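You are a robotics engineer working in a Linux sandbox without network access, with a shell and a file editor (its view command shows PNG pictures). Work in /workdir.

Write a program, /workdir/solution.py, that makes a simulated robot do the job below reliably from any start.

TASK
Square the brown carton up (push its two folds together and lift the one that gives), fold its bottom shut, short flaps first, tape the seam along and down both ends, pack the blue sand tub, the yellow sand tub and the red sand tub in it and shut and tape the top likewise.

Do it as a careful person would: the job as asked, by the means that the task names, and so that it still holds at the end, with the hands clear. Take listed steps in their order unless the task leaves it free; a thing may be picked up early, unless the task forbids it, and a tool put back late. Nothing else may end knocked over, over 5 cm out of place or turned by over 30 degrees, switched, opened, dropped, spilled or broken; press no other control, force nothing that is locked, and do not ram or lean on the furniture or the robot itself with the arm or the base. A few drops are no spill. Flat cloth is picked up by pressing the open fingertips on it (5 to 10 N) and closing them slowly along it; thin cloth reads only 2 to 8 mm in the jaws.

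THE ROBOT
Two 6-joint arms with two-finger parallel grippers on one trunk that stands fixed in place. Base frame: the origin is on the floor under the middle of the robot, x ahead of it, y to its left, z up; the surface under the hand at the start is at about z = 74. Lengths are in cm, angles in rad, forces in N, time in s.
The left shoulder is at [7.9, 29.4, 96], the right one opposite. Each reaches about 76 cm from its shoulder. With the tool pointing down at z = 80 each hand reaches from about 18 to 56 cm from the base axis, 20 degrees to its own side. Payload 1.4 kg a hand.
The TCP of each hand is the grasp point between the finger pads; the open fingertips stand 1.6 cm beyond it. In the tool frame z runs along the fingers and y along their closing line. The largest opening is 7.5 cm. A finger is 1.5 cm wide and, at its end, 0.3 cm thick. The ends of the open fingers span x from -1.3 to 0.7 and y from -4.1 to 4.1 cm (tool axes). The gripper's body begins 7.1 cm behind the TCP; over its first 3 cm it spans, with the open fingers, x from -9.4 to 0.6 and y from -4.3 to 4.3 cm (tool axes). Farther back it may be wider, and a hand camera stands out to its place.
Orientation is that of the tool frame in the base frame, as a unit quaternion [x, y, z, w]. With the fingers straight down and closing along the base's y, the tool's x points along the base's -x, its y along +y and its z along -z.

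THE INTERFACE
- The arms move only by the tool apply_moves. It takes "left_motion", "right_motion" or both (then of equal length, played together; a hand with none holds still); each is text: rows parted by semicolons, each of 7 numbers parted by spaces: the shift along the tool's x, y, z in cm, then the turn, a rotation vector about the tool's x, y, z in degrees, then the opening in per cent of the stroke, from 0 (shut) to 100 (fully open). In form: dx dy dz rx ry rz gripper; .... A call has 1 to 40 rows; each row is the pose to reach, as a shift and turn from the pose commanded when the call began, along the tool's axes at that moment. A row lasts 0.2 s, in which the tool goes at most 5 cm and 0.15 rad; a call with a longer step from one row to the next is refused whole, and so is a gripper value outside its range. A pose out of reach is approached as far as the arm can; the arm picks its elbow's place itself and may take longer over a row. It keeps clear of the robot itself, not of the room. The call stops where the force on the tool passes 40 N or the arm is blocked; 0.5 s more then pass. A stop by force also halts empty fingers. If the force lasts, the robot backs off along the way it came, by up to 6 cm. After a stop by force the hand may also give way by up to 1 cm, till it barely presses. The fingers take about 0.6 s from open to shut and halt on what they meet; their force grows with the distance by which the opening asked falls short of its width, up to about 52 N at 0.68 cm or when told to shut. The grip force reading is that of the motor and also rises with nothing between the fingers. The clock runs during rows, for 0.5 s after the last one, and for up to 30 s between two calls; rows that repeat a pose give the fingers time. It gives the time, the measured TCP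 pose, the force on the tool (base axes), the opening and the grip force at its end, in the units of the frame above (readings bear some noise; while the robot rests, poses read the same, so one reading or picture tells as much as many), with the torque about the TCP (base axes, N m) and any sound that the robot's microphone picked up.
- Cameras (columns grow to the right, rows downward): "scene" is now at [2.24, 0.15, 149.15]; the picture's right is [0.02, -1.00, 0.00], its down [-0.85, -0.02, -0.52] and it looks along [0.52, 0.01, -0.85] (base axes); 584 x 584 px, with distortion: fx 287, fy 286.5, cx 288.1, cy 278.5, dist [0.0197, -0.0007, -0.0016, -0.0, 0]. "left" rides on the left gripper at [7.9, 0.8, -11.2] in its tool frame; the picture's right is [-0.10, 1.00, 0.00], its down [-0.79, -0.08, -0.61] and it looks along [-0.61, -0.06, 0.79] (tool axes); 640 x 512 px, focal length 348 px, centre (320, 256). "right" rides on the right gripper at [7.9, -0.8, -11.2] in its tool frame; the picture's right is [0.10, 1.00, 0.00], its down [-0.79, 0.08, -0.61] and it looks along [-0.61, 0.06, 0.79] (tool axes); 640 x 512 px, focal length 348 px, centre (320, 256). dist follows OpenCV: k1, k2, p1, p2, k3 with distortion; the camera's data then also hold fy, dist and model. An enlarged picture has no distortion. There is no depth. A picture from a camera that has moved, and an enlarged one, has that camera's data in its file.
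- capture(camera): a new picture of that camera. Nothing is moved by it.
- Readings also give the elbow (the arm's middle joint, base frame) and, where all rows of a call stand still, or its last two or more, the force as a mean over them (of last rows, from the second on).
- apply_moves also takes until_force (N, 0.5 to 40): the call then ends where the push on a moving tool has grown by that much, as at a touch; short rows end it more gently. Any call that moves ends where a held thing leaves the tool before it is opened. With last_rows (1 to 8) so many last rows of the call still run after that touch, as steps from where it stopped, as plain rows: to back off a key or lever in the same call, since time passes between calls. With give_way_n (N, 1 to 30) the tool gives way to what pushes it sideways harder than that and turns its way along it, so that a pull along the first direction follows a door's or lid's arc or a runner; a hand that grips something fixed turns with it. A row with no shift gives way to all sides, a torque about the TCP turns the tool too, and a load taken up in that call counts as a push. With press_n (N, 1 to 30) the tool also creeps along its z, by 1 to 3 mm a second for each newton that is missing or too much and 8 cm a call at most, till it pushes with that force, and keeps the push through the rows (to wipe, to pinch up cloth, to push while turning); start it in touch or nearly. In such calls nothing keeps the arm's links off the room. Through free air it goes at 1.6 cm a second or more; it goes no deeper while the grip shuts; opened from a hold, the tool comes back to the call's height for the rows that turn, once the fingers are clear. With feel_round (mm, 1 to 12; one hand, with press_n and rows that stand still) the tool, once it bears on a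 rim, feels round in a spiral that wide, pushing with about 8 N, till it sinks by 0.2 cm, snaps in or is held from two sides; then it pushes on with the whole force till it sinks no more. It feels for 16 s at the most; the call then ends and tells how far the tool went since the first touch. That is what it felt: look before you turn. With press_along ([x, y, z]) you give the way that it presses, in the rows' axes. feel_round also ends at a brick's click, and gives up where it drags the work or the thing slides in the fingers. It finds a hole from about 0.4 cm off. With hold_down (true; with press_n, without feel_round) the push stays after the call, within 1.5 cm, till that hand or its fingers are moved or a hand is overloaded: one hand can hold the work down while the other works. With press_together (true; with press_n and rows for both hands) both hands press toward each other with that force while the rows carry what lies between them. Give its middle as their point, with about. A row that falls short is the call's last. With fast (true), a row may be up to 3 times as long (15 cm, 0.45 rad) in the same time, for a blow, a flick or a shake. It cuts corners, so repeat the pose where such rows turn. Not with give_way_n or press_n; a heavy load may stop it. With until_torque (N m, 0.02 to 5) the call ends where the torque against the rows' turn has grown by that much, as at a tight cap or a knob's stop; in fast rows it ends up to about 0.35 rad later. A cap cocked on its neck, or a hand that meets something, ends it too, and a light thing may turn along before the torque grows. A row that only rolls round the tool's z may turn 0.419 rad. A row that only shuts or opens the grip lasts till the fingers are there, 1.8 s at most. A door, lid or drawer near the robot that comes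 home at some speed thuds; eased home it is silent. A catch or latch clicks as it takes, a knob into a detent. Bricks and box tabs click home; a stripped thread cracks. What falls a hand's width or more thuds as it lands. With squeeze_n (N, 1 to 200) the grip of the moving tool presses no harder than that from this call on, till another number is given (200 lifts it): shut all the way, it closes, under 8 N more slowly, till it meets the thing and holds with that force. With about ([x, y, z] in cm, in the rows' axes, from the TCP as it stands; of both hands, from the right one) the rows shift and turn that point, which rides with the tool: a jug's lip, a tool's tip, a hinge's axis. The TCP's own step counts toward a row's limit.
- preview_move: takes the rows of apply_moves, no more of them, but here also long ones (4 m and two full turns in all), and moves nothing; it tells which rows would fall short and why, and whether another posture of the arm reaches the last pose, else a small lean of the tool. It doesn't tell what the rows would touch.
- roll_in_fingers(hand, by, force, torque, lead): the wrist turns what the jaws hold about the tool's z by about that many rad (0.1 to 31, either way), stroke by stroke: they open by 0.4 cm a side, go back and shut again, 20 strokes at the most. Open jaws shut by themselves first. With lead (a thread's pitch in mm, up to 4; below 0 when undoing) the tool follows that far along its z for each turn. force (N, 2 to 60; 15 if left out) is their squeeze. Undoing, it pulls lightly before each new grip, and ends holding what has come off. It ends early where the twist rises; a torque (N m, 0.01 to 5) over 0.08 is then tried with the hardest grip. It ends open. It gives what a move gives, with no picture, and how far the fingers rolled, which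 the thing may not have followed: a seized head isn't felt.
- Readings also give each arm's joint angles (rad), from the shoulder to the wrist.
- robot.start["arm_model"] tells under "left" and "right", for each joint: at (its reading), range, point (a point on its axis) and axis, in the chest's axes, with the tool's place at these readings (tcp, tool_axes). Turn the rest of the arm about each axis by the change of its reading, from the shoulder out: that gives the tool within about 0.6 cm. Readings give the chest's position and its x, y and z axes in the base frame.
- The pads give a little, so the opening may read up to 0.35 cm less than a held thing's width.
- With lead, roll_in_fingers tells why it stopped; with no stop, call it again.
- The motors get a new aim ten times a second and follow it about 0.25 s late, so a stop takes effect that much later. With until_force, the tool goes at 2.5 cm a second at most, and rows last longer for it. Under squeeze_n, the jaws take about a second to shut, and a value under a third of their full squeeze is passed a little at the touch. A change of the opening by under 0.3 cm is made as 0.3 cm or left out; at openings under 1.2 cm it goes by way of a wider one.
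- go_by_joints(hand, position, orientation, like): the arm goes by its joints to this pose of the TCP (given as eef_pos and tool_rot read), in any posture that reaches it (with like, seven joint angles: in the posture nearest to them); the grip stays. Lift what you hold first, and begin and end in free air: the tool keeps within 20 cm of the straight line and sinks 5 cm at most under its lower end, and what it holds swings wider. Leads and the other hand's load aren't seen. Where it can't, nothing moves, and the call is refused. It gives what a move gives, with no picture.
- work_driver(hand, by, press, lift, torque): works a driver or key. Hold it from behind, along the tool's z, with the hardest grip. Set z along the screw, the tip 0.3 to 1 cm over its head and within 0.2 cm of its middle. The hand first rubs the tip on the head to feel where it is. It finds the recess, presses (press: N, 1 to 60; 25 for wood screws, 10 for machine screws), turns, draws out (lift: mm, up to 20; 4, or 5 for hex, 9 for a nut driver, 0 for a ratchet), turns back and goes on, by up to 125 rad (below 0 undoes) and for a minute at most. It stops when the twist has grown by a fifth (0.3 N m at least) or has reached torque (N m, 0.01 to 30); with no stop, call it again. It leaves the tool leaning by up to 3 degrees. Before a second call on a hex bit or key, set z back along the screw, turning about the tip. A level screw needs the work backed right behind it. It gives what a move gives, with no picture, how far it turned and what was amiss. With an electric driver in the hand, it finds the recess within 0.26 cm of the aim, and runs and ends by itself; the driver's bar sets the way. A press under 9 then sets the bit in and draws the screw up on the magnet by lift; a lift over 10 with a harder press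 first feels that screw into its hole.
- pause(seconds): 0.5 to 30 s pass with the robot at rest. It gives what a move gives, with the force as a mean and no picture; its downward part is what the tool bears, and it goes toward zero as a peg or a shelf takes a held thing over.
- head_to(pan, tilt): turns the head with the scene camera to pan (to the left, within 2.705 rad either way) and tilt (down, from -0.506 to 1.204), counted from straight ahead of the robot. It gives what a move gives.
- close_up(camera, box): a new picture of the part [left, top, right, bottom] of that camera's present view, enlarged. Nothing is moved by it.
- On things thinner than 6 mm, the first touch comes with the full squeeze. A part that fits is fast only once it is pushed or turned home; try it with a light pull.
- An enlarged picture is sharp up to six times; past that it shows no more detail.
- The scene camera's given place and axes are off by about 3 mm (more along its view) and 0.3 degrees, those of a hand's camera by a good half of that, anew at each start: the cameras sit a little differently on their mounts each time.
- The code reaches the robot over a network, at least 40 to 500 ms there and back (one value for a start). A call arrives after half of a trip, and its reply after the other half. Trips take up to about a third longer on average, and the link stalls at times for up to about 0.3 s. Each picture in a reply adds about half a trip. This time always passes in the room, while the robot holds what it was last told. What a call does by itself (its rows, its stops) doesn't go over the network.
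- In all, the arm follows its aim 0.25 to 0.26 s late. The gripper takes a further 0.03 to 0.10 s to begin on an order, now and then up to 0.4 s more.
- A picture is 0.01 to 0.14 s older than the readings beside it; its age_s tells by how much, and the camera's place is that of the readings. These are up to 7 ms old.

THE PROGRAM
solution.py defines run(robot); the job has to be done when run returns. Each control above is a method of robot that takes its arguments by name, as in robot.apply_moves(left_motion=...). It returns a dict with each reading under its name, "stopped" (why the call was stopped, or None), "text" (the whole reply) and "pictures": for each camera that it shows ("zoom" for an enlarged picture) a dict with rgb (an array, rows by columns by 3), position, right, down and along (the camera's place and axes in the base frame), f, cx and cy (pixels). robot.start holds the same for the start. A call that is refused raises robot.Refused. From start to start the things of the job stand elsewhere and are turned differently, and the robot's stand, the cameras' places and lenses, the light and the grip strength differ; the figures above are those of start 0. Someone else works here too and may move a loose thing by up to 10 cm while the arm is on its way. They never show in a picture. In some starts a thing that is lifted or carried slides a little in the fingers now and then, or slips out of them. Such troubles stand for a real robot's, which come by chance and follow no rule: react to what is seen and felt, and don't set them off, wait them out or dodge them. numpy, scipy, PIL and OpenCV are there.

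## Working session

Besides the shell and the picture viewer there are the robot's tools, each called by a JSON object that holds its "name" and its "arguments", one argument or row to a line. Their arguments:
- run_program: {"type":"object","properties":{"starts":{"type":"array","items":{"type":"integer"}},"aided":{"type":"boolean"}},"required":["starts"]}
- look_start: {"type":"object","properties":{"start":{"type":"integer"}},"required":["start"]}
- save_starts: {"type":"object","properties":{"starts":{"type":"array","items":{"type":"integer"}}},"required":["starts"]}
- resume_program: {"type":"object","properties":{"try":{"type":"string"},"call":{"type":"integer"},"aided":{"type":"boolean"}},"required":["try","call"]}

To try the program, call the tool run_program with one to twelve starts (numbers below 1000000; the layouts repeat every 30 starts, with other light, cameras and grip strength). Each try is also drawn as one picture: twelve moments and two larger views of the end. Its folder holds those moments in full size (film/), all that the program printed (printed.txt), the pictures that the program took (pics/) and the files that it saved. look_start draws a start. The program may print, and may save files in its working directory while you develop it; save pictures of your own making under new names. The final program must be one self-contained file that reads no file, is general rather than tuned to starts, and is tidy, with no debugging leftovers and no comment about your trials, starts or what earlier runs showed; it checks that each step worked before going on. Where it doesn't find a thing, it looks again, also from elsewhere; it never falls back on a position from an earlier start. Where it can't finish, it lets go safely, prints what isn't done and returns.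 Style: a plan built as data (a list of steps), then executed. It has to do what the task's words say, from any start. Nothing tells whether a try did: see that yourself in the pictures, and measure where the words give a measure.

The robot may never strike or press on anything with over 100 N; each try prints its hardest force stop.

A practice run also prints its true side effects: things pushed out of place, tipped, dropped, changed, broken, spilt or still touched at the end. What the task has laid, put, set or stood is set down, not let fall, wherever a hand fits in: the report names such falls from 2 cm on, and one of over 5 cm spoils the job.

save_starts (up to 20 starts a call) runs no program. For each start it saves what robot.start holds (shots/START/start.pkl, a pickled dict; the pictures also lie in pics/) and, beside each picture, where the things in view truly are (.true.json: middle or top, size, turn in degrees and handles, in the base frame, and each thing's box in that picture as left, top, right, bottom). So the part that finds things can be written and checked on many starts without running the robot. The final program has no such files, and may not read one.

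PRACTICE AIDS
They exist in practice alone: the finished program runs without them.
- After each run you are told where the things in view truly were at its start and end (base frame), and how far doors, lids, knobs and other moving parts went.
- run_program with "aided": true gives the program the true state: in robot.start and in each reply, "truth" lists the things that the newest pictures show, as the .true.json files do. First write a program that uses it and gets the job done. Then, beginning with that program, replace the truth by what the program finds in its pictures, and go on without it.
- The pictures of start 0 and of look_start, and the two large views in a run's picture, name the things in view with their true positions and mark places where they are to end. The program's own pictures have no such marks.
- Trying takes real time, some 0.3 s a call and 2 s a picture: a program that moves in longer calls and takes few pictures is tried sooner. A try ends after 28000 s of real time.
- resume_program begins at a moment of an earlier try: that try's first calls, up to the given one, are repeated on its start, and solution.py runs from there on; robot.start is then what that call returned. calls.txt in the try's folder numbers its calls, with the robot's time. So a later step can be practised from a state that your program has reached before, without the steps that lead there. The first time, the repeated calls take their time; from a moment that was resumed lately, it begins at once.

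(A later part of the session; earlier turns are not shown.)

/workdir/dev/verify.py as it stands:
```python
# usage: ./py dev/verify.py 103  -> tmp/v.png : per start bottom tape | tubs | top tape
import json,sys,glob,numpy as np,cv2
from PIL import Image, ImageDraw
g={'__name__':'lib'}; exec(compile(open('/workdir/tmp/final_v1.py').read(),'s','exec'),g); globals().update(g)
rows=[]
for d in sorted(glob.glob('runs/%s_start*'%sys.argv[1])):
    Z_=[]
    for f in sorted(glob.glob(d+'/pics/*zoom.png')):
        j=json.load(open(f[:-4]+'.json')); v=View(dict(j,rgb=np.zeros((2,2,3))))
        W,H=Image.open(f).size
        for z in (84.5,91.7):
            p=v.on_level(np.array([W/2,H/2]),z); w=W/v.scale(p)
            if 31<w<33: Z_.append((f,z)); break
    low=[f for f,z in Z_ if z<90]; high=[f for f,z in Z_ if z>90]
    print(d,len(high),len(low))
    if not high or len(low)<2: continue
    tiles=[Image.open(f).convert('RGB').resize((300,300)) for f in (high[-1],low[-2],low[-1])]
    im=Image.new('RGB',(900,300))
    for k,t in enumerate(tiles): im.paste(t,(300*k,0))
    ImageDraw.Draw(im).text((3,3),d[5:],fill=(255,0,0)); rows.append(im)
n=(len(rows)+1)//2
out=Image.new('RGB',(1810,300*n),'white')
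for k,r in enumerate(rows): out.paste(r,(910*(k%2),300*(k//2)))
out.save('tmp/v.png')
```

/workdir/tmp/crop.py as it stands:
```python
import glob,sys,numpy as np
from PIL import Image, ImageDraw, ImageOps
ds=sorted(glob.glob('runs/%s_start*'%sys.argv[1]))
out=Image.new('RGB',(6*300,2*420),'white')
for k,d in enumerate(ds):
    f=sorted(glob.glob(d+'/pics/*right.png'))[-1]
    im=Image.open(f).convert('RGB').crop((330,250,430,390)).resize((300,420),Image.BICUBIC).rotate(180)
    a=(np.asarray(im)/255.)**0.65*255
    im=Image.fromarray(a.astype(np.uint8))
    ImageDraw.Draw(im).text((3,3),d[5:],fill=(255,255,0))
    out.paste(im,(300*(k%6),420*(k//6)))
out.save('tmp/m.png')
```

{"name": "run_program", "arguments": {
  "starts": [161,162,163,164,165,166,167,168,169]
}}

```text
start 161: the program ran to its end; ended at 1197 s after 603 calls; force stops 0; side effects: none; picture: runs/114_start161/film.png
truly, at the start (base frame, cm): blue sand tub middle [47.7, 8.3, 76.5], turned -96.0 degrees; brown carton inside top [42.8, -21.9, 81.8], turned -97.0 degrees; yellow sand tub middle [52.6, -0.2, 76.5], turned -58.0 degrees; red sand tub middle [56.9, 8.7, 76.5], turned -89.0 degrees; brown carton left bottom flap middle [39.2, -18.0, 74.8], turned to 0.0 degrees (shut 90.0, open 0.0); brown carton front bottom flap middle [38.4, -21.4, 74.2], turned to 0.0 degrees (shut 90.0, open 0.0); folded yellow t-shirt middle [51.8, 30.8, 77.1], turned -89.0 degrees; brown carton left wall middle [47.7, -18.9, 74.8], turned to 2.0 degrees (shut 90.0, open 0.0); folded yellow t-shirt middle [52.9, 30.1, 75.0], turned -91.0 degrees; brown carton back bottom flap middle [36.7, -36.3, 75.1], turned to 0.0 degrees (shut 90.0, open 0.0); brown carton back wall middle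 [45.6, -37.3, 75.1], turned to 178.0 degrees (shut 90.0, open 0.0); brown carton left top flap middle [56.1, -19.9, 74.8], turned to 0.0 degrees (shut 90.0, open 0.0); brown carton front top flap middle [56.1, -23.4, 74.2], turned to 0.0 degrees (shut 90.0, open 0.0); order tray middle [52.7, 4.6, 74.6], turned -77.0 degrees; brown carton back top flap middle [54.4, -38.3, 75.1], turned to 0.0 degrees (shut 90.0, open 0.0); white dish middle [72.5, 33.0, 75.1], turned -90.0 degrees
truly, at the end (base frame, cm): brown carton middle [53.2, -17.5, 79.2], turned -48.0 degrees; blue sand tub middle [47.7, -21.8, 76.4], turned 50.0 degrees; yellow sand tub middle [42.4, -18.1, 76.8], turned 84.0 degrees; red sand tub middle [51.3, -27.9, 76.8], turned -160.0 degrees; brown carton back wall middle [42.0, -28.0, 79.2], turned to 91.1 degrees (shut 90.0, open 0.0); brown carton back top flap middle [44.8, -25.4, 84.3], turned to 90.2 degrees (shut 90.0, open 0.0); folded yellow t-shirt middle [51.8, 30.8, 77.1], turned -89.0 degrees; folded yellow t-shirt middle [52.9, 30.1, 75.0], turned -91.0 degrees; brown carton right top flap middle [52.5, -28.2, 83.9], turned to 89.9 degrees (shut 90.0, open 0.0); brown carton left top flap middle [42.7, -17.2, 83.9], turned to 89.9 degrees (shut 90.0, open 0.0); brown carton back bottom flap middle [44.8, -25.4, 74.2], turned to 90.0 degrees (shut 90.0, open 0.0); brown carton right wall middle [55.1, -31.0, 79.2], turned to 88.9 degrees (shut 90.0, open 0.0); brown carton front top flap middle [50.4, -20.0, 84.3], turned to 90.2 degrees (shut 90.0, open 0.0); brown carton left wall middle [40.1, -14.4, 79.2], turned to 88.9 degrees (shut 90.0, open 0.0)
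truly, parts that move: brown carton left bottom flap turns from 90 (shut) to 0 (open) degrees: 0 at the start, 0 to 146.1 on the way, 89.7 at the end; brown carton front bottom flap turns from 90 (shut) to 0 (open) degrees: 0 at the start, -34.8 to 90.3 on the way, 90 at the end; brown carton left wall turns from 90 (shut) to 0 (open) degrees: 2 at the start, 2 to 135 on the way, 88.9 at the end; brown carton back bottom flap turns from 90 (shut) to 0 (open) degrees: 0 at the start, -18.9 to 90.3 on the way, 90 at the end; brown carton back wall turns from 90 (shut) to 0 (open) degrees: 178 at the start, 45 to 178 on the way, 91.1 at the end; brown carton left top flap turns from 90 (shut) to 0 (open) degrees: 0 at the start, 0 to 124.5 on the way, 89.9 at the end; brown carton front top flap turns from 90 (shut) to 0 (open) degrees: 0 at the start, -22.9 to 90.3 on the way, 90.2 at the end; brown carton back top flap turns from 90 (shut) to 0 (open) degrees: 0 at the start, -33.8 to 90.3 on the way, 90.2 at the end
The carton is packed and taped.

start 162: the program ran to its end; ended at 1379 s after 615 calls; force stops 0; side effects: none; picture: runs/114_start162/film.png
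truly, at the start (base frame, cm): blue sand tub middle [43.3, 20.0, 76.5], turned -103.0 degrees; brown carton inside top [40.1, -14.4, 81.8], turned -103.0 degrees; yellow sand tub middle [47.0, 10.9, 76.5], turned -66.0 degrees; red sand tub middle [52.4, 19.2, 76.5], turned -97.0 degrees; folded yellow t-shirt middle [46.8, 40.8, 77.1], turned -89.0 degrees; folded yellow t-shirt middle [47.9, 40.1, 75.0], turned -91.0 degrees; brown carton left bottom flap middle [36.9, -10.1, 74.8], turned to 0.0 degrees (shut 90.0, open 0.0); brown carton front bottom flap middle [35.8, -13.4, 74.2], turned to 0.0 degrees (shut 90.0, open 0.0); brown carton back bottom flap middle [32.4, -28.0, 75.1], turned to 0.0 degrees (shut 90.0, open 0.0); brown carton left wall middle [45.2, -12.0, 74.8], turned to 2.0 degrees (shut 90.0, open 0.0); brown carton back wall middle [41.0, -30.1, 75.1], turned to 178.0 degrees (shut 90.0, open 0.0); brown carton left top flap middle [53.5, -14.0, 74.8], turned to 0.0 degrees (shut 90.0, open 0.0); brown carton front top flap middle [53.1, -17.5, 74.2], turned to 0.0 degrees (shut 90.0, open 0.0); white dish middle [67.5, 43.0, 75.1], turned -90.0 degrees; brown carton back top flap middle [49.7, -32.1, 75.1], turned to 0.0 degrees (shut 90.0, open 0.0); order tray middle [47.7, 15.7, 74.6], turned -85.0 degrees
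truly, at the end (base frame, cm): brown carton middle [53.0, -12.6, 79.2], turned -50.0 degrees; red sand tub middle [50.7, -23.3, 76.8], turned -178.0 degrees; folded yellow t-shirt middle [46.8, 40.8, 77.1], turned -89.0 degrees; folded yellow t-shirt middle [47.9, 40.1, 75.0], turned -91.0 degrees; brown carton back wall middle [41.5, -22.7, 79.2], turned to 91.2 degrees (shut 90.0, open 0.0); brown carton back top flap middle [44.4, -20.3, 84.3], turned to 90.2 degrees (shut 90.0, open 0.0); tea towel middle [47.7, -68.9, 76.1], its own corners [[36.5, -69.5, 74.1], [45.6, -73.7, 74.1], [60.5, -71.2, 74.1], [46.2, -71.6, 79.9]], 20% lying open; brown carton right top flap middle [51.9, -23.3, 83.9], turned to 89.9 degrees (shut 90.0, open 0.0); order tray middle [47.7, 15.7, 74.6], turned -85.0 degrees
truly, parts that move: brown carton left bottom flap turns from 90 (shut) to 0 (open) degrees: 0 at the start, 0 to 145.4 on the way, 89.7 at the end; brown carton front bottom flap turns from 90 (shut) to 0 (open) degrees: 0 at the start, -34.8 to 90.3 on the way, 89.9 at the end; brown carton back bottom flap turns from 90 (shut) to 0 (open) degrees: 0 at the start, -20.1 to 90.4 on the way, 90 at the end; brown carton left wall turns from 90 (shut) to 0 (open) degrees: 2 at the start, 2 to 135 on the way, 88.8 at the end; brown carton back wall turns from 90 (shut) to 0 (open) degrees: 178 at the start, 45 to 178 on the way, 91.2 at the end; brown carton left top flap turns from 90 (shut) to 0 (open) degrees: 0 at the start, 0 to 126.3 on the way, 89.9 at the end; brown carton front top flap turns from 90 (shut) to 0 (open) degrees: 0 at the start, -23.2 to 90.3 on the way, 90.2 at the end; brown carton back top flap turns from 90 (shut) to 0 (open) degrees: 0 at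 the start, -33.8 to 90.3 on the way, 90.2 at the end
The carton is packed and taped.

start 163: the program ran to its end; ended at 1374 s after 638 calls; force stops 0; side effects: none; picture: runs/114_start163/film.png
truly, at the start (base frame, cm): brown carton middle [46.2, -16.7, 74.2], turned -86.0 degrees; blue sand tub middle [48.0, 13.7, 76.5], turned -95.0 degrees; brown carton inside top [41.8, -17.0, 81.8], turned -86.0 degrees; yellow sand tub middle [53.0, 5.2, 76.5], turned -58.0 degrees; red sand tub middle [57.2, 14.1, 76.5], turned -88.0 degrees; brown carton front bottom flap middle [37.3, -17.3, 74.2], turned to 0.0 degrees (shut 90.0, open 0.0); brown carton left bottom flap middle [37.5, -13.7, 74.8], turned to 0.0 degrees (shut 90.0, open 0.0); brown carton back bottom flap middle [38.3, -32.2, 75.1], turned to 0.0 degrees (shut 90.0, open 0.0); brown carton left wall middle [46.0, -13.2, 74.8], turned to 2.0 degrees (shut 90.0, open 0.0); brown carton back wall middle [47.2, -31.6, 75.1], turned to 178.0 degrees (shut 90.0, open 0.0); brown carton left top flap middle [54.5, -12.6, 74.8], turned to 0.0 degrees (shut 90.0, open 0.0); brown carton front top flap middle [55.1, -16.1, 74.2], turned to 0.0 degrees (shut 90.0, open 0.0); brown carton back top flap middle [56.0, -31.1, 75.1], turned to 0.0 degrees (shut 90.0, open 0.0); folded yellow t-shirt middle [51.8, 35.8, 77.1], turned -89.0 degrees; folded yellow t-shirt middle [52.9, 35.1, 75.0], turned -91.0 degrees; order tray middle [53.0, 10.0, 74.6], turned -76.0 degrees
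truly, at the end (base frame, cm): brown carton middle [53.0, -16.0, 79.2], turned -47.0 degrees; red sand tub middle [51.7, -27.0, 76.8], turned -39.0 degrees; folded yellow t-shirt middle [51.8, 35.8, 77.1], turned -89.0 degrees; brown carton back wall middle [41.9, -26.6, 79.2], turned to 91.1 degrees (shut 90.0, open 0.0); brown carton back top flap middle [44.7, -24.0, 84.3], turned to 90.1 degrees (shut 90.0, open 0.0); folded yellow t-shirt middle [52.9, 35.1, 75.0], turned -91.0 degrees; brown carton right top flap middle [52.4, -26.7, 83.9], turned to 89.8 degrees (shut 90.0, open 0.0); brown carton back bottom flap middle [44.7, -24.0, 74.2], turned to 90.0 degrees (shut 90.0, open 0.0); brown carton left top flap middle [42.5, -15.8, 83.9], turned to 89.8 degrees (shut 90.0, open 0.0); red tape gun middle [55.8, -56.5, 76.9], turned 11.0 degrees
truly, parts that move: brown carton front bottom flap turns from 90 (shut) to 0 (open) degrees: 0 at the start, -35.3 to 90.3 on the way, 90 at the end; brown carton left bottom flap turns from 90 (shut) to 0 (open) degrees: 0 at the start, 0 to 147.1 on the way, 89.7 at the end; brown carton back bottom flap turns from 90 (shut) to 0 (open) degrees: 0 at the start, -20.2 to 90.3 on the way, 90 at the end; brown carton left wall turns from 90 (shut) to 0 (open) degrees: 2 at the start, 2 to 135 on the way, 88.9 at the end; brown carton back wall turns from 90 (shut) to 0 (open) degrees: 178 at the start, 45 to 178 on the way, 91.1 at the end; brown carton left top flap turns from 90 (shut) to 0 (open) degrees: 0 at the start, 0 to 128.8 on the way, 89.8 at the end; brown carton front top flap turns from 90 (shut) to 0 (open) degrees: 0 at the start, -22 to 90.1 on the way, 90.1 at the end; brown carton back top flap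 turns from 90 (shut) to 0 (open) degrees: 0 at the start, -34.1 to 90.3 on the way, 90.1 at the end
Trouble with "pack the red tub": the tub has been moved.
The carton is packed and taped.

start 164: the program ran to its end; ended at 1321 s after 602 calls; force stops 0; side effects: none; picture: runs/114_start164/film.png
truly, at the start (base frame, cm): brown carton middle [51.5, -26.0, 74.2], turned -90.0 degrees; blue sand tub middle [49.5, 3.7, 76.5], turned -109.0 degrees; brown carton inside top [47.0, -26.0, 81.8], turned -90.0 degrees; yellow sand tub middle [52.3, -5.7, 76.5], turned -71.0 degrees; red sand tub middle [58.5, 2.0, 76.5], turned -102.0 degrees; brown carton left bottom flap middle [43.0, -22.5, 74.8], turned to 0.0 degrees (shut 90.0, open 0.0); brown carton front bottom flap middle [42.6, -26.0, 74.2], turned to 0.0 degrees (shut 90.0, open 0.0); brown carton back bottom flap middle [42.6, -41.0, 75.1], turned to 0.0 degrees (shut 90.0, open 0.0); brown carton left wall middle [51.5, -22.5, 74.8], turned to 2.0 degrees (shut 90.0, open 0.0); brown carton back wall middle [51.5, -41.0, 75.1], turned to 178.0 degrees (shut 90.0, open 0.0); folded yellow t-shirt middle [51.8, 25.8, 77.1], turned -89.0 degrees; brown carton left top flap middle [60.0, -22.5, 74.8], turned to 0.0 degrees (shut 90.0, open 0.0); brown carton front top flap middle [60.4, -26.0, 74.2], turned to 0.0 degrees (shut 90.0, open 0.0); folded yellow t-shirt middle [52.9, 25.1, 75.0], turned -91.0 degrees; brown carton back top flap middle [60.4, -41.0, 75.1], turned to 0.0 degrees (shut 90.0, open 0.0); order tray middle [53.5, -1.0, 74.6], turned -90.0 degrees
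truly, at the end (base frame, cm): blue sand tub middle [47.9, -25.4, 76.4], turned -111.0 degrees; yellow sand tub middle [42.5, -21.4, 76.8], turned 44.0 degrees; red sand tub middle [51.6, -32.1, 76.8], turned -171.0 degrees; brown carton back wall middle [42.0, -31.5, 79.2], turned to 91.2 degrees (shut 90.0, open 0.0); brown carton back top flap middle [45.0, -29.0, 84.3], turned to 90.2 degrees (shut 90.0, open 0.0); brown carton right top flap middle [52.5, -32.1, 83.9], turned to 89.9 degrees (shut 90.0, open 0.0); folded yellow t-shirt middle [51.8, 25.8, 77.1], turned -89.0 degrees; brown carton left top flap middle [43.1, -20.7, 83.9], turned to 89.9 degrees (shut 90.0, open 0.0); brown carton back bottom flap middle [45.0, -29.0, 74.2], turned to 90.0 degrees (shut 90.0, open 0.0); folded yellow t-shirt middle [52.9, 25.1, 75.0], turned -91.0 degrees; brown carton left wall middle [40.6, -17.8, 79.2], turned to 88.8 degrees (shut 90.0, open 0.0); brown carton front top flap middle [50.7, -23.8, 84.3], turned to 90.2 degrees (shut 90.0, open 0.0); brown carton right wall middle [55.0, -35.0, 79.2], turned to 88.8 degrees (shut 90.0, open 0.0)
truly, parts that move: brown carton left bottom flap turns from 90 (shut) to 0 (open) degrees: 0 at the start, 0 to 144.7 on the way, 89.7 at the end; brown carton front bottom flap turns from 90 (shut) to 0 (open) degrees: 0 at the start, -35.6 to 90.3 on the way, 90 at the end; brown carton back bottom flap turns from 90 (shut) to 0 (open) degrees: 0 at the start, -19.7 to 90.3 on the way, 90 at the end; brown carton left wall turns from 90 (shut) to 0 (open) degrees: 2 at the start, 2 to 135 on the way, 88.8 at the end; brown carton back wall turns from 90 (shut) to 0 (open) degrees: 178 at the start, 45 to 178 on the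 way, 91.2 at the end; brown carton left top flap turns from 90 (shut) to 0 (open) degrees: 0 at the start, 0 to 127.1 on the way, 89.9 at the end; brown carton front top flap turns from 90 (shut) to 0 (open) degrees: 0 at the start, -22.9 to 90.3 on the way, 90.2 at the end; brown carton back top flap turns from 90 (shut) to 0 (open) degrees: 0 at the start, -34.8 to 90.3 on the way, 90.2 at the end
The carton is packed and taped.

start 165: the program ran to its end; ended at 1273 s after 604 calls; force stops 0; side effects: none; picture: runs/114_start165/film.png
truly, at the start (base frame, cm): brown carton middle [47.5, -21.6, 74.2], turned -70.0 degrees; blue sand tub middle [48.9, 9.4, 76.5], turned -111.0 degrees; brown carton inside top [43.3, -23.1, 81.8], turned -70.0 degrees; yellow sand tub middle [51.4, -0.1, 76.5], turned -73.0 degrees; red sand tub middle [57.9, 7.4, 76.5], turned -104.0 degrees; brown carton left bottom flap middle [38.3, -21.2, 74.8], turned to 0.0 degrees (shut 90.0, open 0.0); brown carton front bottom flap middle [39.1, -24.6, 74.2], turned to 0.0 degrees (shut 90.0, open 0.0); brown carton left wall middle [46.3, -18.3, 74.8], turned to 2.0 degrees (shut 90.0, open 0.0); brown carton back bottom flap middle [44.3, -38.7, 75.1], turned to 0.0 degrees (shut 90.0, open 0.0); folded yellow t-shirt middle [51.8, 30.8, 77.1], turned -89.0 degrees; brown carton back wall middle [52.7, -35.6, 75.1], turned to 178.0 degrees (shut 90.0, open 0.0); brown carton left top flap middle [54.2, -15.3, 74.8], turned to 0.0 degrees (shut 90.0, open 0.0); folded yellow t-shirt middle [52.9, 30.1, 75.0], turned -91.0 degrees; brown carton front top flap middle [55.8, -18.5, 74.2], turned to 0.0 degrees (shut 90.0, open 0.0); brown carton back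 top flap middle [61.0, -32.6, 75.1], turned to 0.0 degrees (shut 90.0, open 0.0); order tray middle [52.8, 4.6, 74.6], turned -92.0 degrees
truly, at the end (base frame, cm): blue sand tub middle [47.6, -20.5, 76.4], turned 48.0 degrees; yellow sand tub middle [42.5, -16.4, 76.8], turned 66.0 degrees; red sand tub middle [51.1, -27.0, 76.8], turned -173.0 degrees; brown carton back wall middle [41.5, -26.2, 79.2], turned to 91.2 degrees (shut 90.0, open 0.0); brown carton back top flap middle [44.4, -23.8, 84.3], turned to 90.2 degrees (shut 90.0, open 0.0); folded yellow t-shirt middle [51.8, 30.8, 77.1], turned -89.0 degrees; folded yellow t-shirt middle [52.9, 30.1, 75.0], turned -91.0 degrees; brown carton right top flap middle [51.9, -26.9, 83.9], turned to 89.9 degrees (shut 90.0, open 0.0); brown carton back bottom flap middle [44.4, -23.8, 74.2], turned to 90.0 degrees (shut 90.0, open 0.0); brown carton left top flap middle [42.6, -15.5, 83.9], turned to 89.9 degrees (shut 90.0, open 0.0); brown carton right wall middle [54.4, -29.8, 79.2], turned to 88.8 degrees (shut 90.0, open 0.0)
truly, parts that move: brown carton left bottom flap turns from 90 (shut) to 0 (open) degrees: 0 at the start, 0 to 145.7 on the way, 89.7 at the end; brown carton front bottom flap turns from 90 (shut) to 0 (open) degrees: 0 at the start, -35.2 to 90.3 on the way, 90 at the end; brown carton left wall turns from 90 (shut) to 0 (open) degrees: 2 at the start, 2 to 135 on the way, 88.8 at the end; brown carton back bottom flap turns from 90 (shut) to 0 (open) degrees: 0 at the start, -18.1 to 90.3 on the way, 90 at the end; brown carton back wall turns from 90 (shut) to 0 (open) degrees: 178 at the start, 45 to 178 on the way, 91.2 at the end; brown carton left top flap turns from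 90 (shut) to 0 (open) degrees: 0 at the start, 0 to 126.4 on the way, 89.9 at the end; brown carton front top flap turns from 90 (shut) to 0 (open) degrees: 0 at the start, -20.5 to 90.3 on the way, 90.3 at the end; brown carton back top flap turns from 90 (shut) to 0 (open) degrees: 0 at the start, -33.7 to 90.3 on the way, 90.2 at the end
The carton is packed and taped.

start 166: the program ran to its end; ended at 1351 s after 615 calls; force stops 0; side effects: none; picture: runs/114_start166/film.png
truly, at the start (base frame, cm): blue sand tub middle [50.5, 14.3, 76.5], turned -126.0 degrees; brown carton inside top [44.2, -18.5, 81.8], turned -105.0 degrees; yellow sand tub middle [50.4, 4.5, 76.5], turned -89.0 degrees; red sand tub middle [58.6, 10.0, 76.5], turned -119.0 degrees; brown carton front bottom flap middle [39.9, -17.4, 74.2], turned to 0.0 degrees (shut 90.0, open 0.0); brown carton left bottom flap middle [41.2, -14.1, 74.8], turned to 0.0 degrees (shut 90.0, open 0.0); brown carton back bottom flap middle [36.2, -31.9, 75.1], turned to 0.0 degrees (shut 90.0, open 0.0); brown carton left wall middle [49.4, -16.2, 74.8], turned to 2.0 degrees (shut 90.0, open 0.0); brown carton back wall middle [44.8, -34.1, 75.1], turned to 178.0 degrees (shut 90.0, open 0.0); brown carton left top flap middle [57.6, -18.3, 74.8], turned to 0.0 degrees (shut 90.0, open 0.0); brown carton front top flap middle [57.1, -21.8, 74.2], turned to 0.0 degrees (shut 90.0, open 0.0); brown carton back top flap middle [53.4, -36.3, 75.1], turned to 0.0 degrees (shut 90.0, open 0.0); folded yellow t-shirt middle [51.8, 35.8, 77.1], turned -89.0 degrees; folded yellow t-shirt middle [52.9, 35.1, 75.0], turned -91.0 degrees; order tray middle [52.9, 8.6, 74.6],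 turned -107.0 degrees
truly, at the end (base frame, cm): brown carton middle [53.0, -16.9, 79.2], turned -49.0 degrees; red sand tub middle [51.5, -27.6, 76.8], turned -157.0 degrees; brown carton back wall middle [41.7, -27.3, 79.2], turned to 91.1 degrees (shut 90.0, open 0.0); folded yellow t-shirt middle [51.8, 35.8, 77.1], turned -89.0 degrees; brown carton back top flap middle [44.6, -24.7, 84.3], turned to 90.2 degrees (shut 90.0, open 0.0); folded yellow t-shirt middle [52.9, 35.1, 75.0], turned -91.0 degrees; brown carton right top flap middle [52.2, -27.6, 83.9], turned to 89.9 degrees (shut 90.0, open 0.0); brown carton back bottom flap middle [44.6, -24.7, 74.2], turned to 90.0 degrees (shut 90.0, open 0.0); brown carton left top flap middle [42.5, -16.5, 83.9], turned to 89.9 degrees (shut 90.0, open 0.0); brown carton right wall middle [54.8, -30.5, 79.2], turned to 88.9 degrees (shut 90.0, open 0.0); brown carton front top flap middle [50.2, -19.4, 84.3], turned to 90.2 degrees (shut 90.0, open 0.0)
truly, parts that move: brown carton front bottom flap turns from 90 (shut) to 0 (open) degrees: 0 at the start, -34.9 to 90.2 on the way, 89.9 at the end; brown carton left bottom flap turns from 90 (shut) to 0 (open) degrees: 0 at the start, 0 to 145.6 on the way, 89.7 at the end; brown carton back bottom flap turns from 90 (shut) to 0 (open) degrees: 0 at the start, -19.4 to 90.3 on the way, 90 at the end; brown carton left wall turns from 90 (shut) to 0 (open) degrees: 2 at the start, 2 to 135 on the way, 88.9 at the end; brown carton back wall turns from 90 (shut) to 0 (open) degrees: 178 at the start, 45 to 178 on the way, 91.1 at the end; brown carton left top flap turns from 90 (shut) to 0 (open) degrees: 0 at the start, 0 to 124.9 on the way, 89.9 at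 the end; brown carton front top flap turns from 90 (shut) to 0 (open) degrees: 0 at the start, -22.5 to 90.3 on the way, 90.2 at the end; brown carton back top flap turns from 90 (shut) to 0 (open) degrees: 0 at the start, -34.1 to 90.3 on the way, 90.2 at the end
The carton is packed and taped.

start 167: the program ran to its end; ended at 1342 s after 616 calls; force stops 0; side effects: none; picture: runs/114_start167/film.png
truly, at the start (base frame, cm): blue sand tub middle [49.8, 7.0, 76.5], turned -88.0 degrees; brown carton inside top [49.9, -22.3, 81.8], turned -105.0 degrees; yellow sand tub middle [55.7, -0.9, 76.5], turned -51.0 degrees; red sand tub middle [58.8, 8.5, 76.5], turned -81.0 degrees; brown carton back bottom flap middle [41.7, -35.6, 75.1], turned to 0.0 degrees (shut 90.0, open 0.0); brown carton front bottom flap middle [45.7, -21.2, 74.2], turned to 0.0 degrees (shut 90.0, open 0.0); brown carton left bottom flap middle [47.0, -17.9, 74.8], turned to 0.0 degrees (shut 90.0, open 0.0); brown carton back wall middle [50.3, -38.0, 75.1], turned to 178.0 degrees (shut 90.0, open 0.0); brown carton left wall middle [55.2, -20.1, 74.8], turned to 2.0 degrees (shut 90.0, open 0.0); brown carton back top flap middle [58.9, -40.3, 75.1], turned to 0.0 degrees (shut 90.0, open 0.0); brown carton front top flap middle [62.8, -25.8, 74.2], turned to 0.0 degrees (shut 90.0, open 0.0); brown carton left top flap middle [63.3, -22.3, 74.8], turned to 0.0 degrees (shut 90.0, open 0.0); folded yellow t-shirt middle [56.8, 30.8, 77.1], turned -89.0 degrees; folded yellow t-shirt middle [57.9, 30.1, 75.0], turned -91.0 degrees; order tray middle [55.2, 4.0, 74.6], turned -69.0 degrees
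truly, at the end (base frame, cm): brown carton middle [55.9, -19.2, 79.2], turned -49.0 degrees; red sand tub middle [53.9, -30.0, 76.8], turned -160.0 degrees; brown carton back wall middle [44.5, -29.5, 79.2], turned to 91.1 degrees (shut 90.0, open 0.0); brown carton back top flap middle [47.4, -27.0, 84.3], turned to 90.2 degrees (shut 90.0, open 0.0); brown carton left top flap middle [45.4, -18.8, 83.9], turned to 89.9 degrees (shut 90.0, open 0.0); brown carton right top flap middle [55.0, -30.0, 83.9], turned to 89.9 degrees (shut 90.0, open 0.0); folded yellow t-shirt middle [56.8, 30.8, 77.1], turned -89.0 degrees; brown carton back bottom flap middle [47.4, -27.0, 74.2], turned to 90.0 degrees (shut 90.0, open 0.0); folded yellow t-shirt middle [57.9, 30.1, 75.0], turned -91.0 degrees; brown carton left wall middle [42.9, -15.9, 79.2], turned to 88.9 degrees (shut 90.0, open 0.0)
truly, parts that move: brown carton back bottom flap turns from 90 (shut) to 0 (open) degrees: 0 at the start, -19.5 to 90.3 on the way, 90 at the end; brown carton front bottom flap turns from 90 (shut) to 0 (open) degrees: 0 at the start, -34.9 to 90.3 on the way, 90 at the end; brown carton left bottom flap turns from 90 (shut) to 0 (open) degrees: 0 at the start, 0 to 138.9 on the way, 89.7 at the end; brown carton back wall turns from 90 (shut) to 0 (open) degrees: 178 at the start, 45 to 178 on the way, 91.1 at the end; brown carton left wall turns from 90 (shut) to 0 (open) degrees: 2 at the start, 2 to 135 on the way, 88.9 at the end; brown carton back top flap turns from 90 (shut) to 0 (open) degrees: 0 at the start, -33.8 to 90.3 on the way, 90.2 at the end; brown carton front top flap turns from 90 (shut) to 0 (open) degrees: 0 at the start, -23.8 to 90.3 on the way, 90.2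 at the end; brown carton left top flap turns from 90 (shut) to 0 (open) degrees: 0 at the start, 0 to 120.7 on the way, 89.9 at the end
The carton is packed and taped.

start 168: the program ran to its end; ended at 1257 s after 639 calls; force stops 2, the hardest at 40 N; side effects: none; picture: runs/114_start168/film.png
truly, at the start (base frame, cm): brown carton middle [47.4, -18.2, 74.2], turned -89.0 degrees; blue sand tub middle [46.9, 14.5, 76.5], turned -98.0 degrees; brown carton inside top [42.9, -18.3, 81.8], turned -89.0 degrees; yellow sand tub middle [51.4, 5.8, 76.5], turned -61.0 degrees; red sand tub middle [56.1, 14.5, 76.5], turned -92.0 degrees; brown carton left bottom flap middle [38.9, -14.8, 74.8], turned to 0.0 degrees (shut 90.0, open 0.0); brown carton front bottom flap middle [38.5, -18.3, 74.2], turned to 0.0 degrees (shut 90.0, open 0.0); brown carton left wall middle [47.3, -14.7, 74.8], turned to 2.0 degrees (shut 90.0, open 0.0); brown carton back bottom flap middle [38.7, -33.3, 75.1], turned to 0.0 degrees (shut 90.0, open 0.0); brown carton back wall middle [47.6, -33.2, 75.1], turned to 178.0 degrees (shut 90.0, open 0.0); brown carton left top flap middle [55.8, -14.6, 74.8], turned to 0.0 degrees (shut 90.0, open 0.0); brown carton front top flap middle [56.3, -18.1, 74.2], turned to 0.0 degrees (shut 90.0, open 0.0); brown carton back top flap middle [56.4, -33.1, 75.1], turned to 0.0 degrees (shut 90.0, open 0.0); order tray middle [51.7, 10.6, 74.6], turned -80.0 degrees; folded yellow t-shirt middle [51.8, 35.8, 77.1], turned -89.0 degrees
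truly, at the end (base frame, cm): red sand tub middle [51.4, -28.1, 76.8], turned -179.0 degrees; brown carton back wall middle [41.5, -27.7, 79.2], turned to 91.1 degrees (shut 90.0, open 0.0); folded yellow t-shirt middle [51.8, 35.8, 77.1], turned -89.0 degrees; brown carton back top flap middle [44.4, -25.2, 84.3], turned to 90.1 degrees (shut 90.0, open 0.0); folded yellow t-shirt middle [52.9, 35.1, 75.0], turned -91.0 degrees; brown carton right top flap middle [52.0, -28.1, 83.9], turned to 90.0 degrees (shut 90.0, open 0.0); brown carton back bottom flap middle [44.4, -25.2, 74.2], turned to 90.0 degrees (shut 90.0, open 0.0); brown carton left top flap middle [42.4, -16.9, 83.9], turned to 90.0 degrees (shut 90.0, open 0.0); brown carton right wall middle [54.6, -30.9, 79.2], turned to 88.9 degrees (shut 90.0, open 0.0); brown carton front top flap middle [50.0, -19.9, 84.3], turned to 90.3 degrees (shut 90.0, open 0.0)
truly, parts that move: brown carton left bottom flap turns from 90 (shut) to 0 (open) degrees: 0 at the start, 0 to 145.8 on the way, 89.7 at the end; brown carton front bottom flap turns from 90 (shut) to 0 (open) degrees: 0 at the start, -35.3 to 90.2 on the way, 89.9 at the end; brown carton left wall turns from 90 (shut) to 0 (open) degrees: 2 at the start, 2 to 135 on the way, 88.9 at the end; brown carton back bottom flap turns from 90 (shut) to 0 (open) degrees: 0 at the start, -20.6 to 90.3 on the way, 90 at the end; brown carton back wall turns from 90 (shut) to 0 (open) degrees: 178 at the start, 45 to 178 on the way, 91.1 at the end; brown carton left top flap turns from 90 (shut) to 0 (open) degrees: 0 at the start, 0 to 124.8 on the way, 90 at the end; brown carton front top flap turns from 90 (shut) to 0 (open) degrees: 0 at the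 start, -21.9 to 90.3 on the way, 90.3 at the end; brown carton back top flap turns from 90 (shut) to 0 (open) degrees: 0 at the start, -34.3 to 90.2 on the way, 90.1 at the end
Trouble with "lay the gun ready for the bottom": a move was stopped: stopped in row 1 (right hand): the force on the tool passed its limit at 40 N (the readings are from after the stop); the commanded pose is now the measured one.
While recovering: a move was stopped: stopped in row 2 (right hand): the force on the tool passed its limit at 40 N (the readings are from after the stop); the commanded pose is now the measured one
The carton is packed and taped.

start 169: the program ran to its end; ended at 1247 s after 616 calls; force stops 0; side effects: none; picture: runs/114_start169/film.png
truly, at the start (base frame, cm): blue sand tub middle [54.3, 18.6, 76.5], turned -120.0 degrees; brown carton inside top [46.9, -15.2, 81.8], turned -86.0 degrees; yellow sand tub middle [55.2, 8.8, 76.5], turned -82.0 degrees; red sand tub middle [62.8, 15.2, 76.5], turned -113.0 degrees; brown carton left bottom flap middle [42.6, -12.0, 74.8], turned to 0.0 degrees (shut 90.0, open 0.0); brown carton front bottom flap middle [42.4, -15.5, 74.2], turned to 0.0 degrees (shut 90.0, open 0.0); brown carton left wall middle [51.1, -11.4, 74.8], turned to 2.0 degrees (shut 90.0, open 0.0); brown carton back bottom flap middle [43.5, -30.5, 75.1], turned to 0.0 degrees (shut 90.0, open 0.0); folded yellow t-shirt middle [56.8, 40.8, 77.1], turned -89.0 degrees; folded yellow t-shirt middle [57.9, 40.1, 75.0], turned -91.0 degrees; brown carton left top flap middle [59.5, -10.8, 74.8], turned to 0.0 degrees (shut 90.0, open 0.0); brown carton back wall middle [52.3, -29.8, 75.1], turned to 178.0 degrees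 (shut 90.0, open 0.0); brown carton front top flap middle [60.2, -14.3, 74.2], turned to 0.0 degrees (shut 90.0, open 0.0); brown carton back top flap middle [61.2, -29.2, 75.1], turned to 0.0 degrees (shut 90.0, open 0.0); order tray middle [57.3, 13.2, 74.6], turned -101.0 degrees
truly, at the end (base frame, cm): brown carton middle [56.8, -14.5, 79.2], turned -52.0 degrees; red sand tub middle [54.4, -25.0, 76.8], turned -154.0 degrees; brown carton back wall middle [44.9, -24.2, 79.2], turned to 91.1 degrees (shut 90.0, open 0.0); folded yellow t-shirt middle [56.8, 40.8, 77.1], turned -89.0 degrees; brown carton back top flap middle [47.9, -21.8, 84.3], turned to 90.2 degrees (shut 90.0, open 0.0); folded yellow t-shirt middle [57.9, 40.1, 75.0], turned -91.0 degrees
truly, parts that move: brown carton left bottom flap turns from 90 (shut) to 0 (open) degrees: 0 at the start, 0 to 145.9 on the way, 89.7 at the end; brown carton front bottom flap turns from 90 (shut) to 0 (open) degrees: 0 at the start, -35 to 90.3 on the way, 89.9 at the end; brown carton left wall turns from 90 (shut) to 0 (open) degrees: 2 at the start, 2 to 135 on the way, 88.9 at the end; brown carton back bottom flap turns from 90 (shut) to 0 (open) degrees: 0 at the start, -19.1 to 90.3 on the way, 90 at the end; brown carton left top flap turns from 90 (shut) to 0 (open) degrees: 0 at the start, 0 to 123.5 on the way, 89.9 at the end; brown carton back wall turns from 90 (shut) to 0 (open) degrees: 178 at the start, 45 to 178 on the way, 91.1 at the end; brown carton front top flap turns from 90 (shut) to 0 (open) degrees: 0 at the start, -21.4 to 90.3 on the way, 90.2 at the end; brown carton back top flap turns from 90 (shut) to 0 (open) degrees: 0 at the start, -34 to 90.3 on the way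, 90.2 at the end
The carton is packed and taped.
```

```bash
cd /workdir; ./py dev/verify.py 114; ./py tmp/crop.py 114; head -3 runs/114_start168/calls.txt | cut -c1-300; grep -n -i "stop\|force" runs/114_start168/calls.txt | cut -c1-300 | head; sed -n 222,262p runs/114_start168/calls.txt | cut -c1-220
```

```text
runs/114_start161 3 6
runs/114_start162 3 6
runs/114_start163 3 7
runs/114_start164 3 5
runs/114_start165 3 6
runs/114_start166 2 6
runs/114_start167 3 6
runs/114_start168 3 6
runs/114_start169 3 6
1 6.0 s apply_moves
2 6.8 s go_by_joints
3 12.6 s apply_moves
222 483.9 s apply_moves
223 485.4 s apply_moves
224 486.8 s apply_moves
225 487.5 s apply_moves
226 488.2 s apply_moves
227 489.4 s apply_moves
228 490.5 s apply_moves
229 491.3 s go_by_joints
230 492.9 s apply_moves
231 493.7 s apply_moves
232 494.4 s apply_moves
233 495.6 s apply_moves
234 496.7 s apply_moves
235 502.1 s apply_moves
236 502.2 s capture
237 502.3 s close_up
238 502.7 s capture
239 502.8 s close_up
240 508.9 s apply_moves
241 509.0 s capture
242 510.4 s apply_moves
243 511.9 s apply_moves
244 513.3 s apply_moves
245 516.1 s apply_moves
246 517.6 s apply_moves
247 518.4 s apply_moves
248 519.1 s apply_moves
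249 520.3 s apply_moves
250 521.5 s apply_moves
251 526.3 s apply_moves
252 526.3 s capture
253 526.4 s close_up
254 526.9 s capture
255 527.0 s close_up
256 527.4 s capture
257 527.5 s close_up
258 533.5 s apply_moves
259 534.3 s go_by_joints
260 537.3 s apply_moves
261 537.3 s close_up
262 540.5 s apply_moves
```

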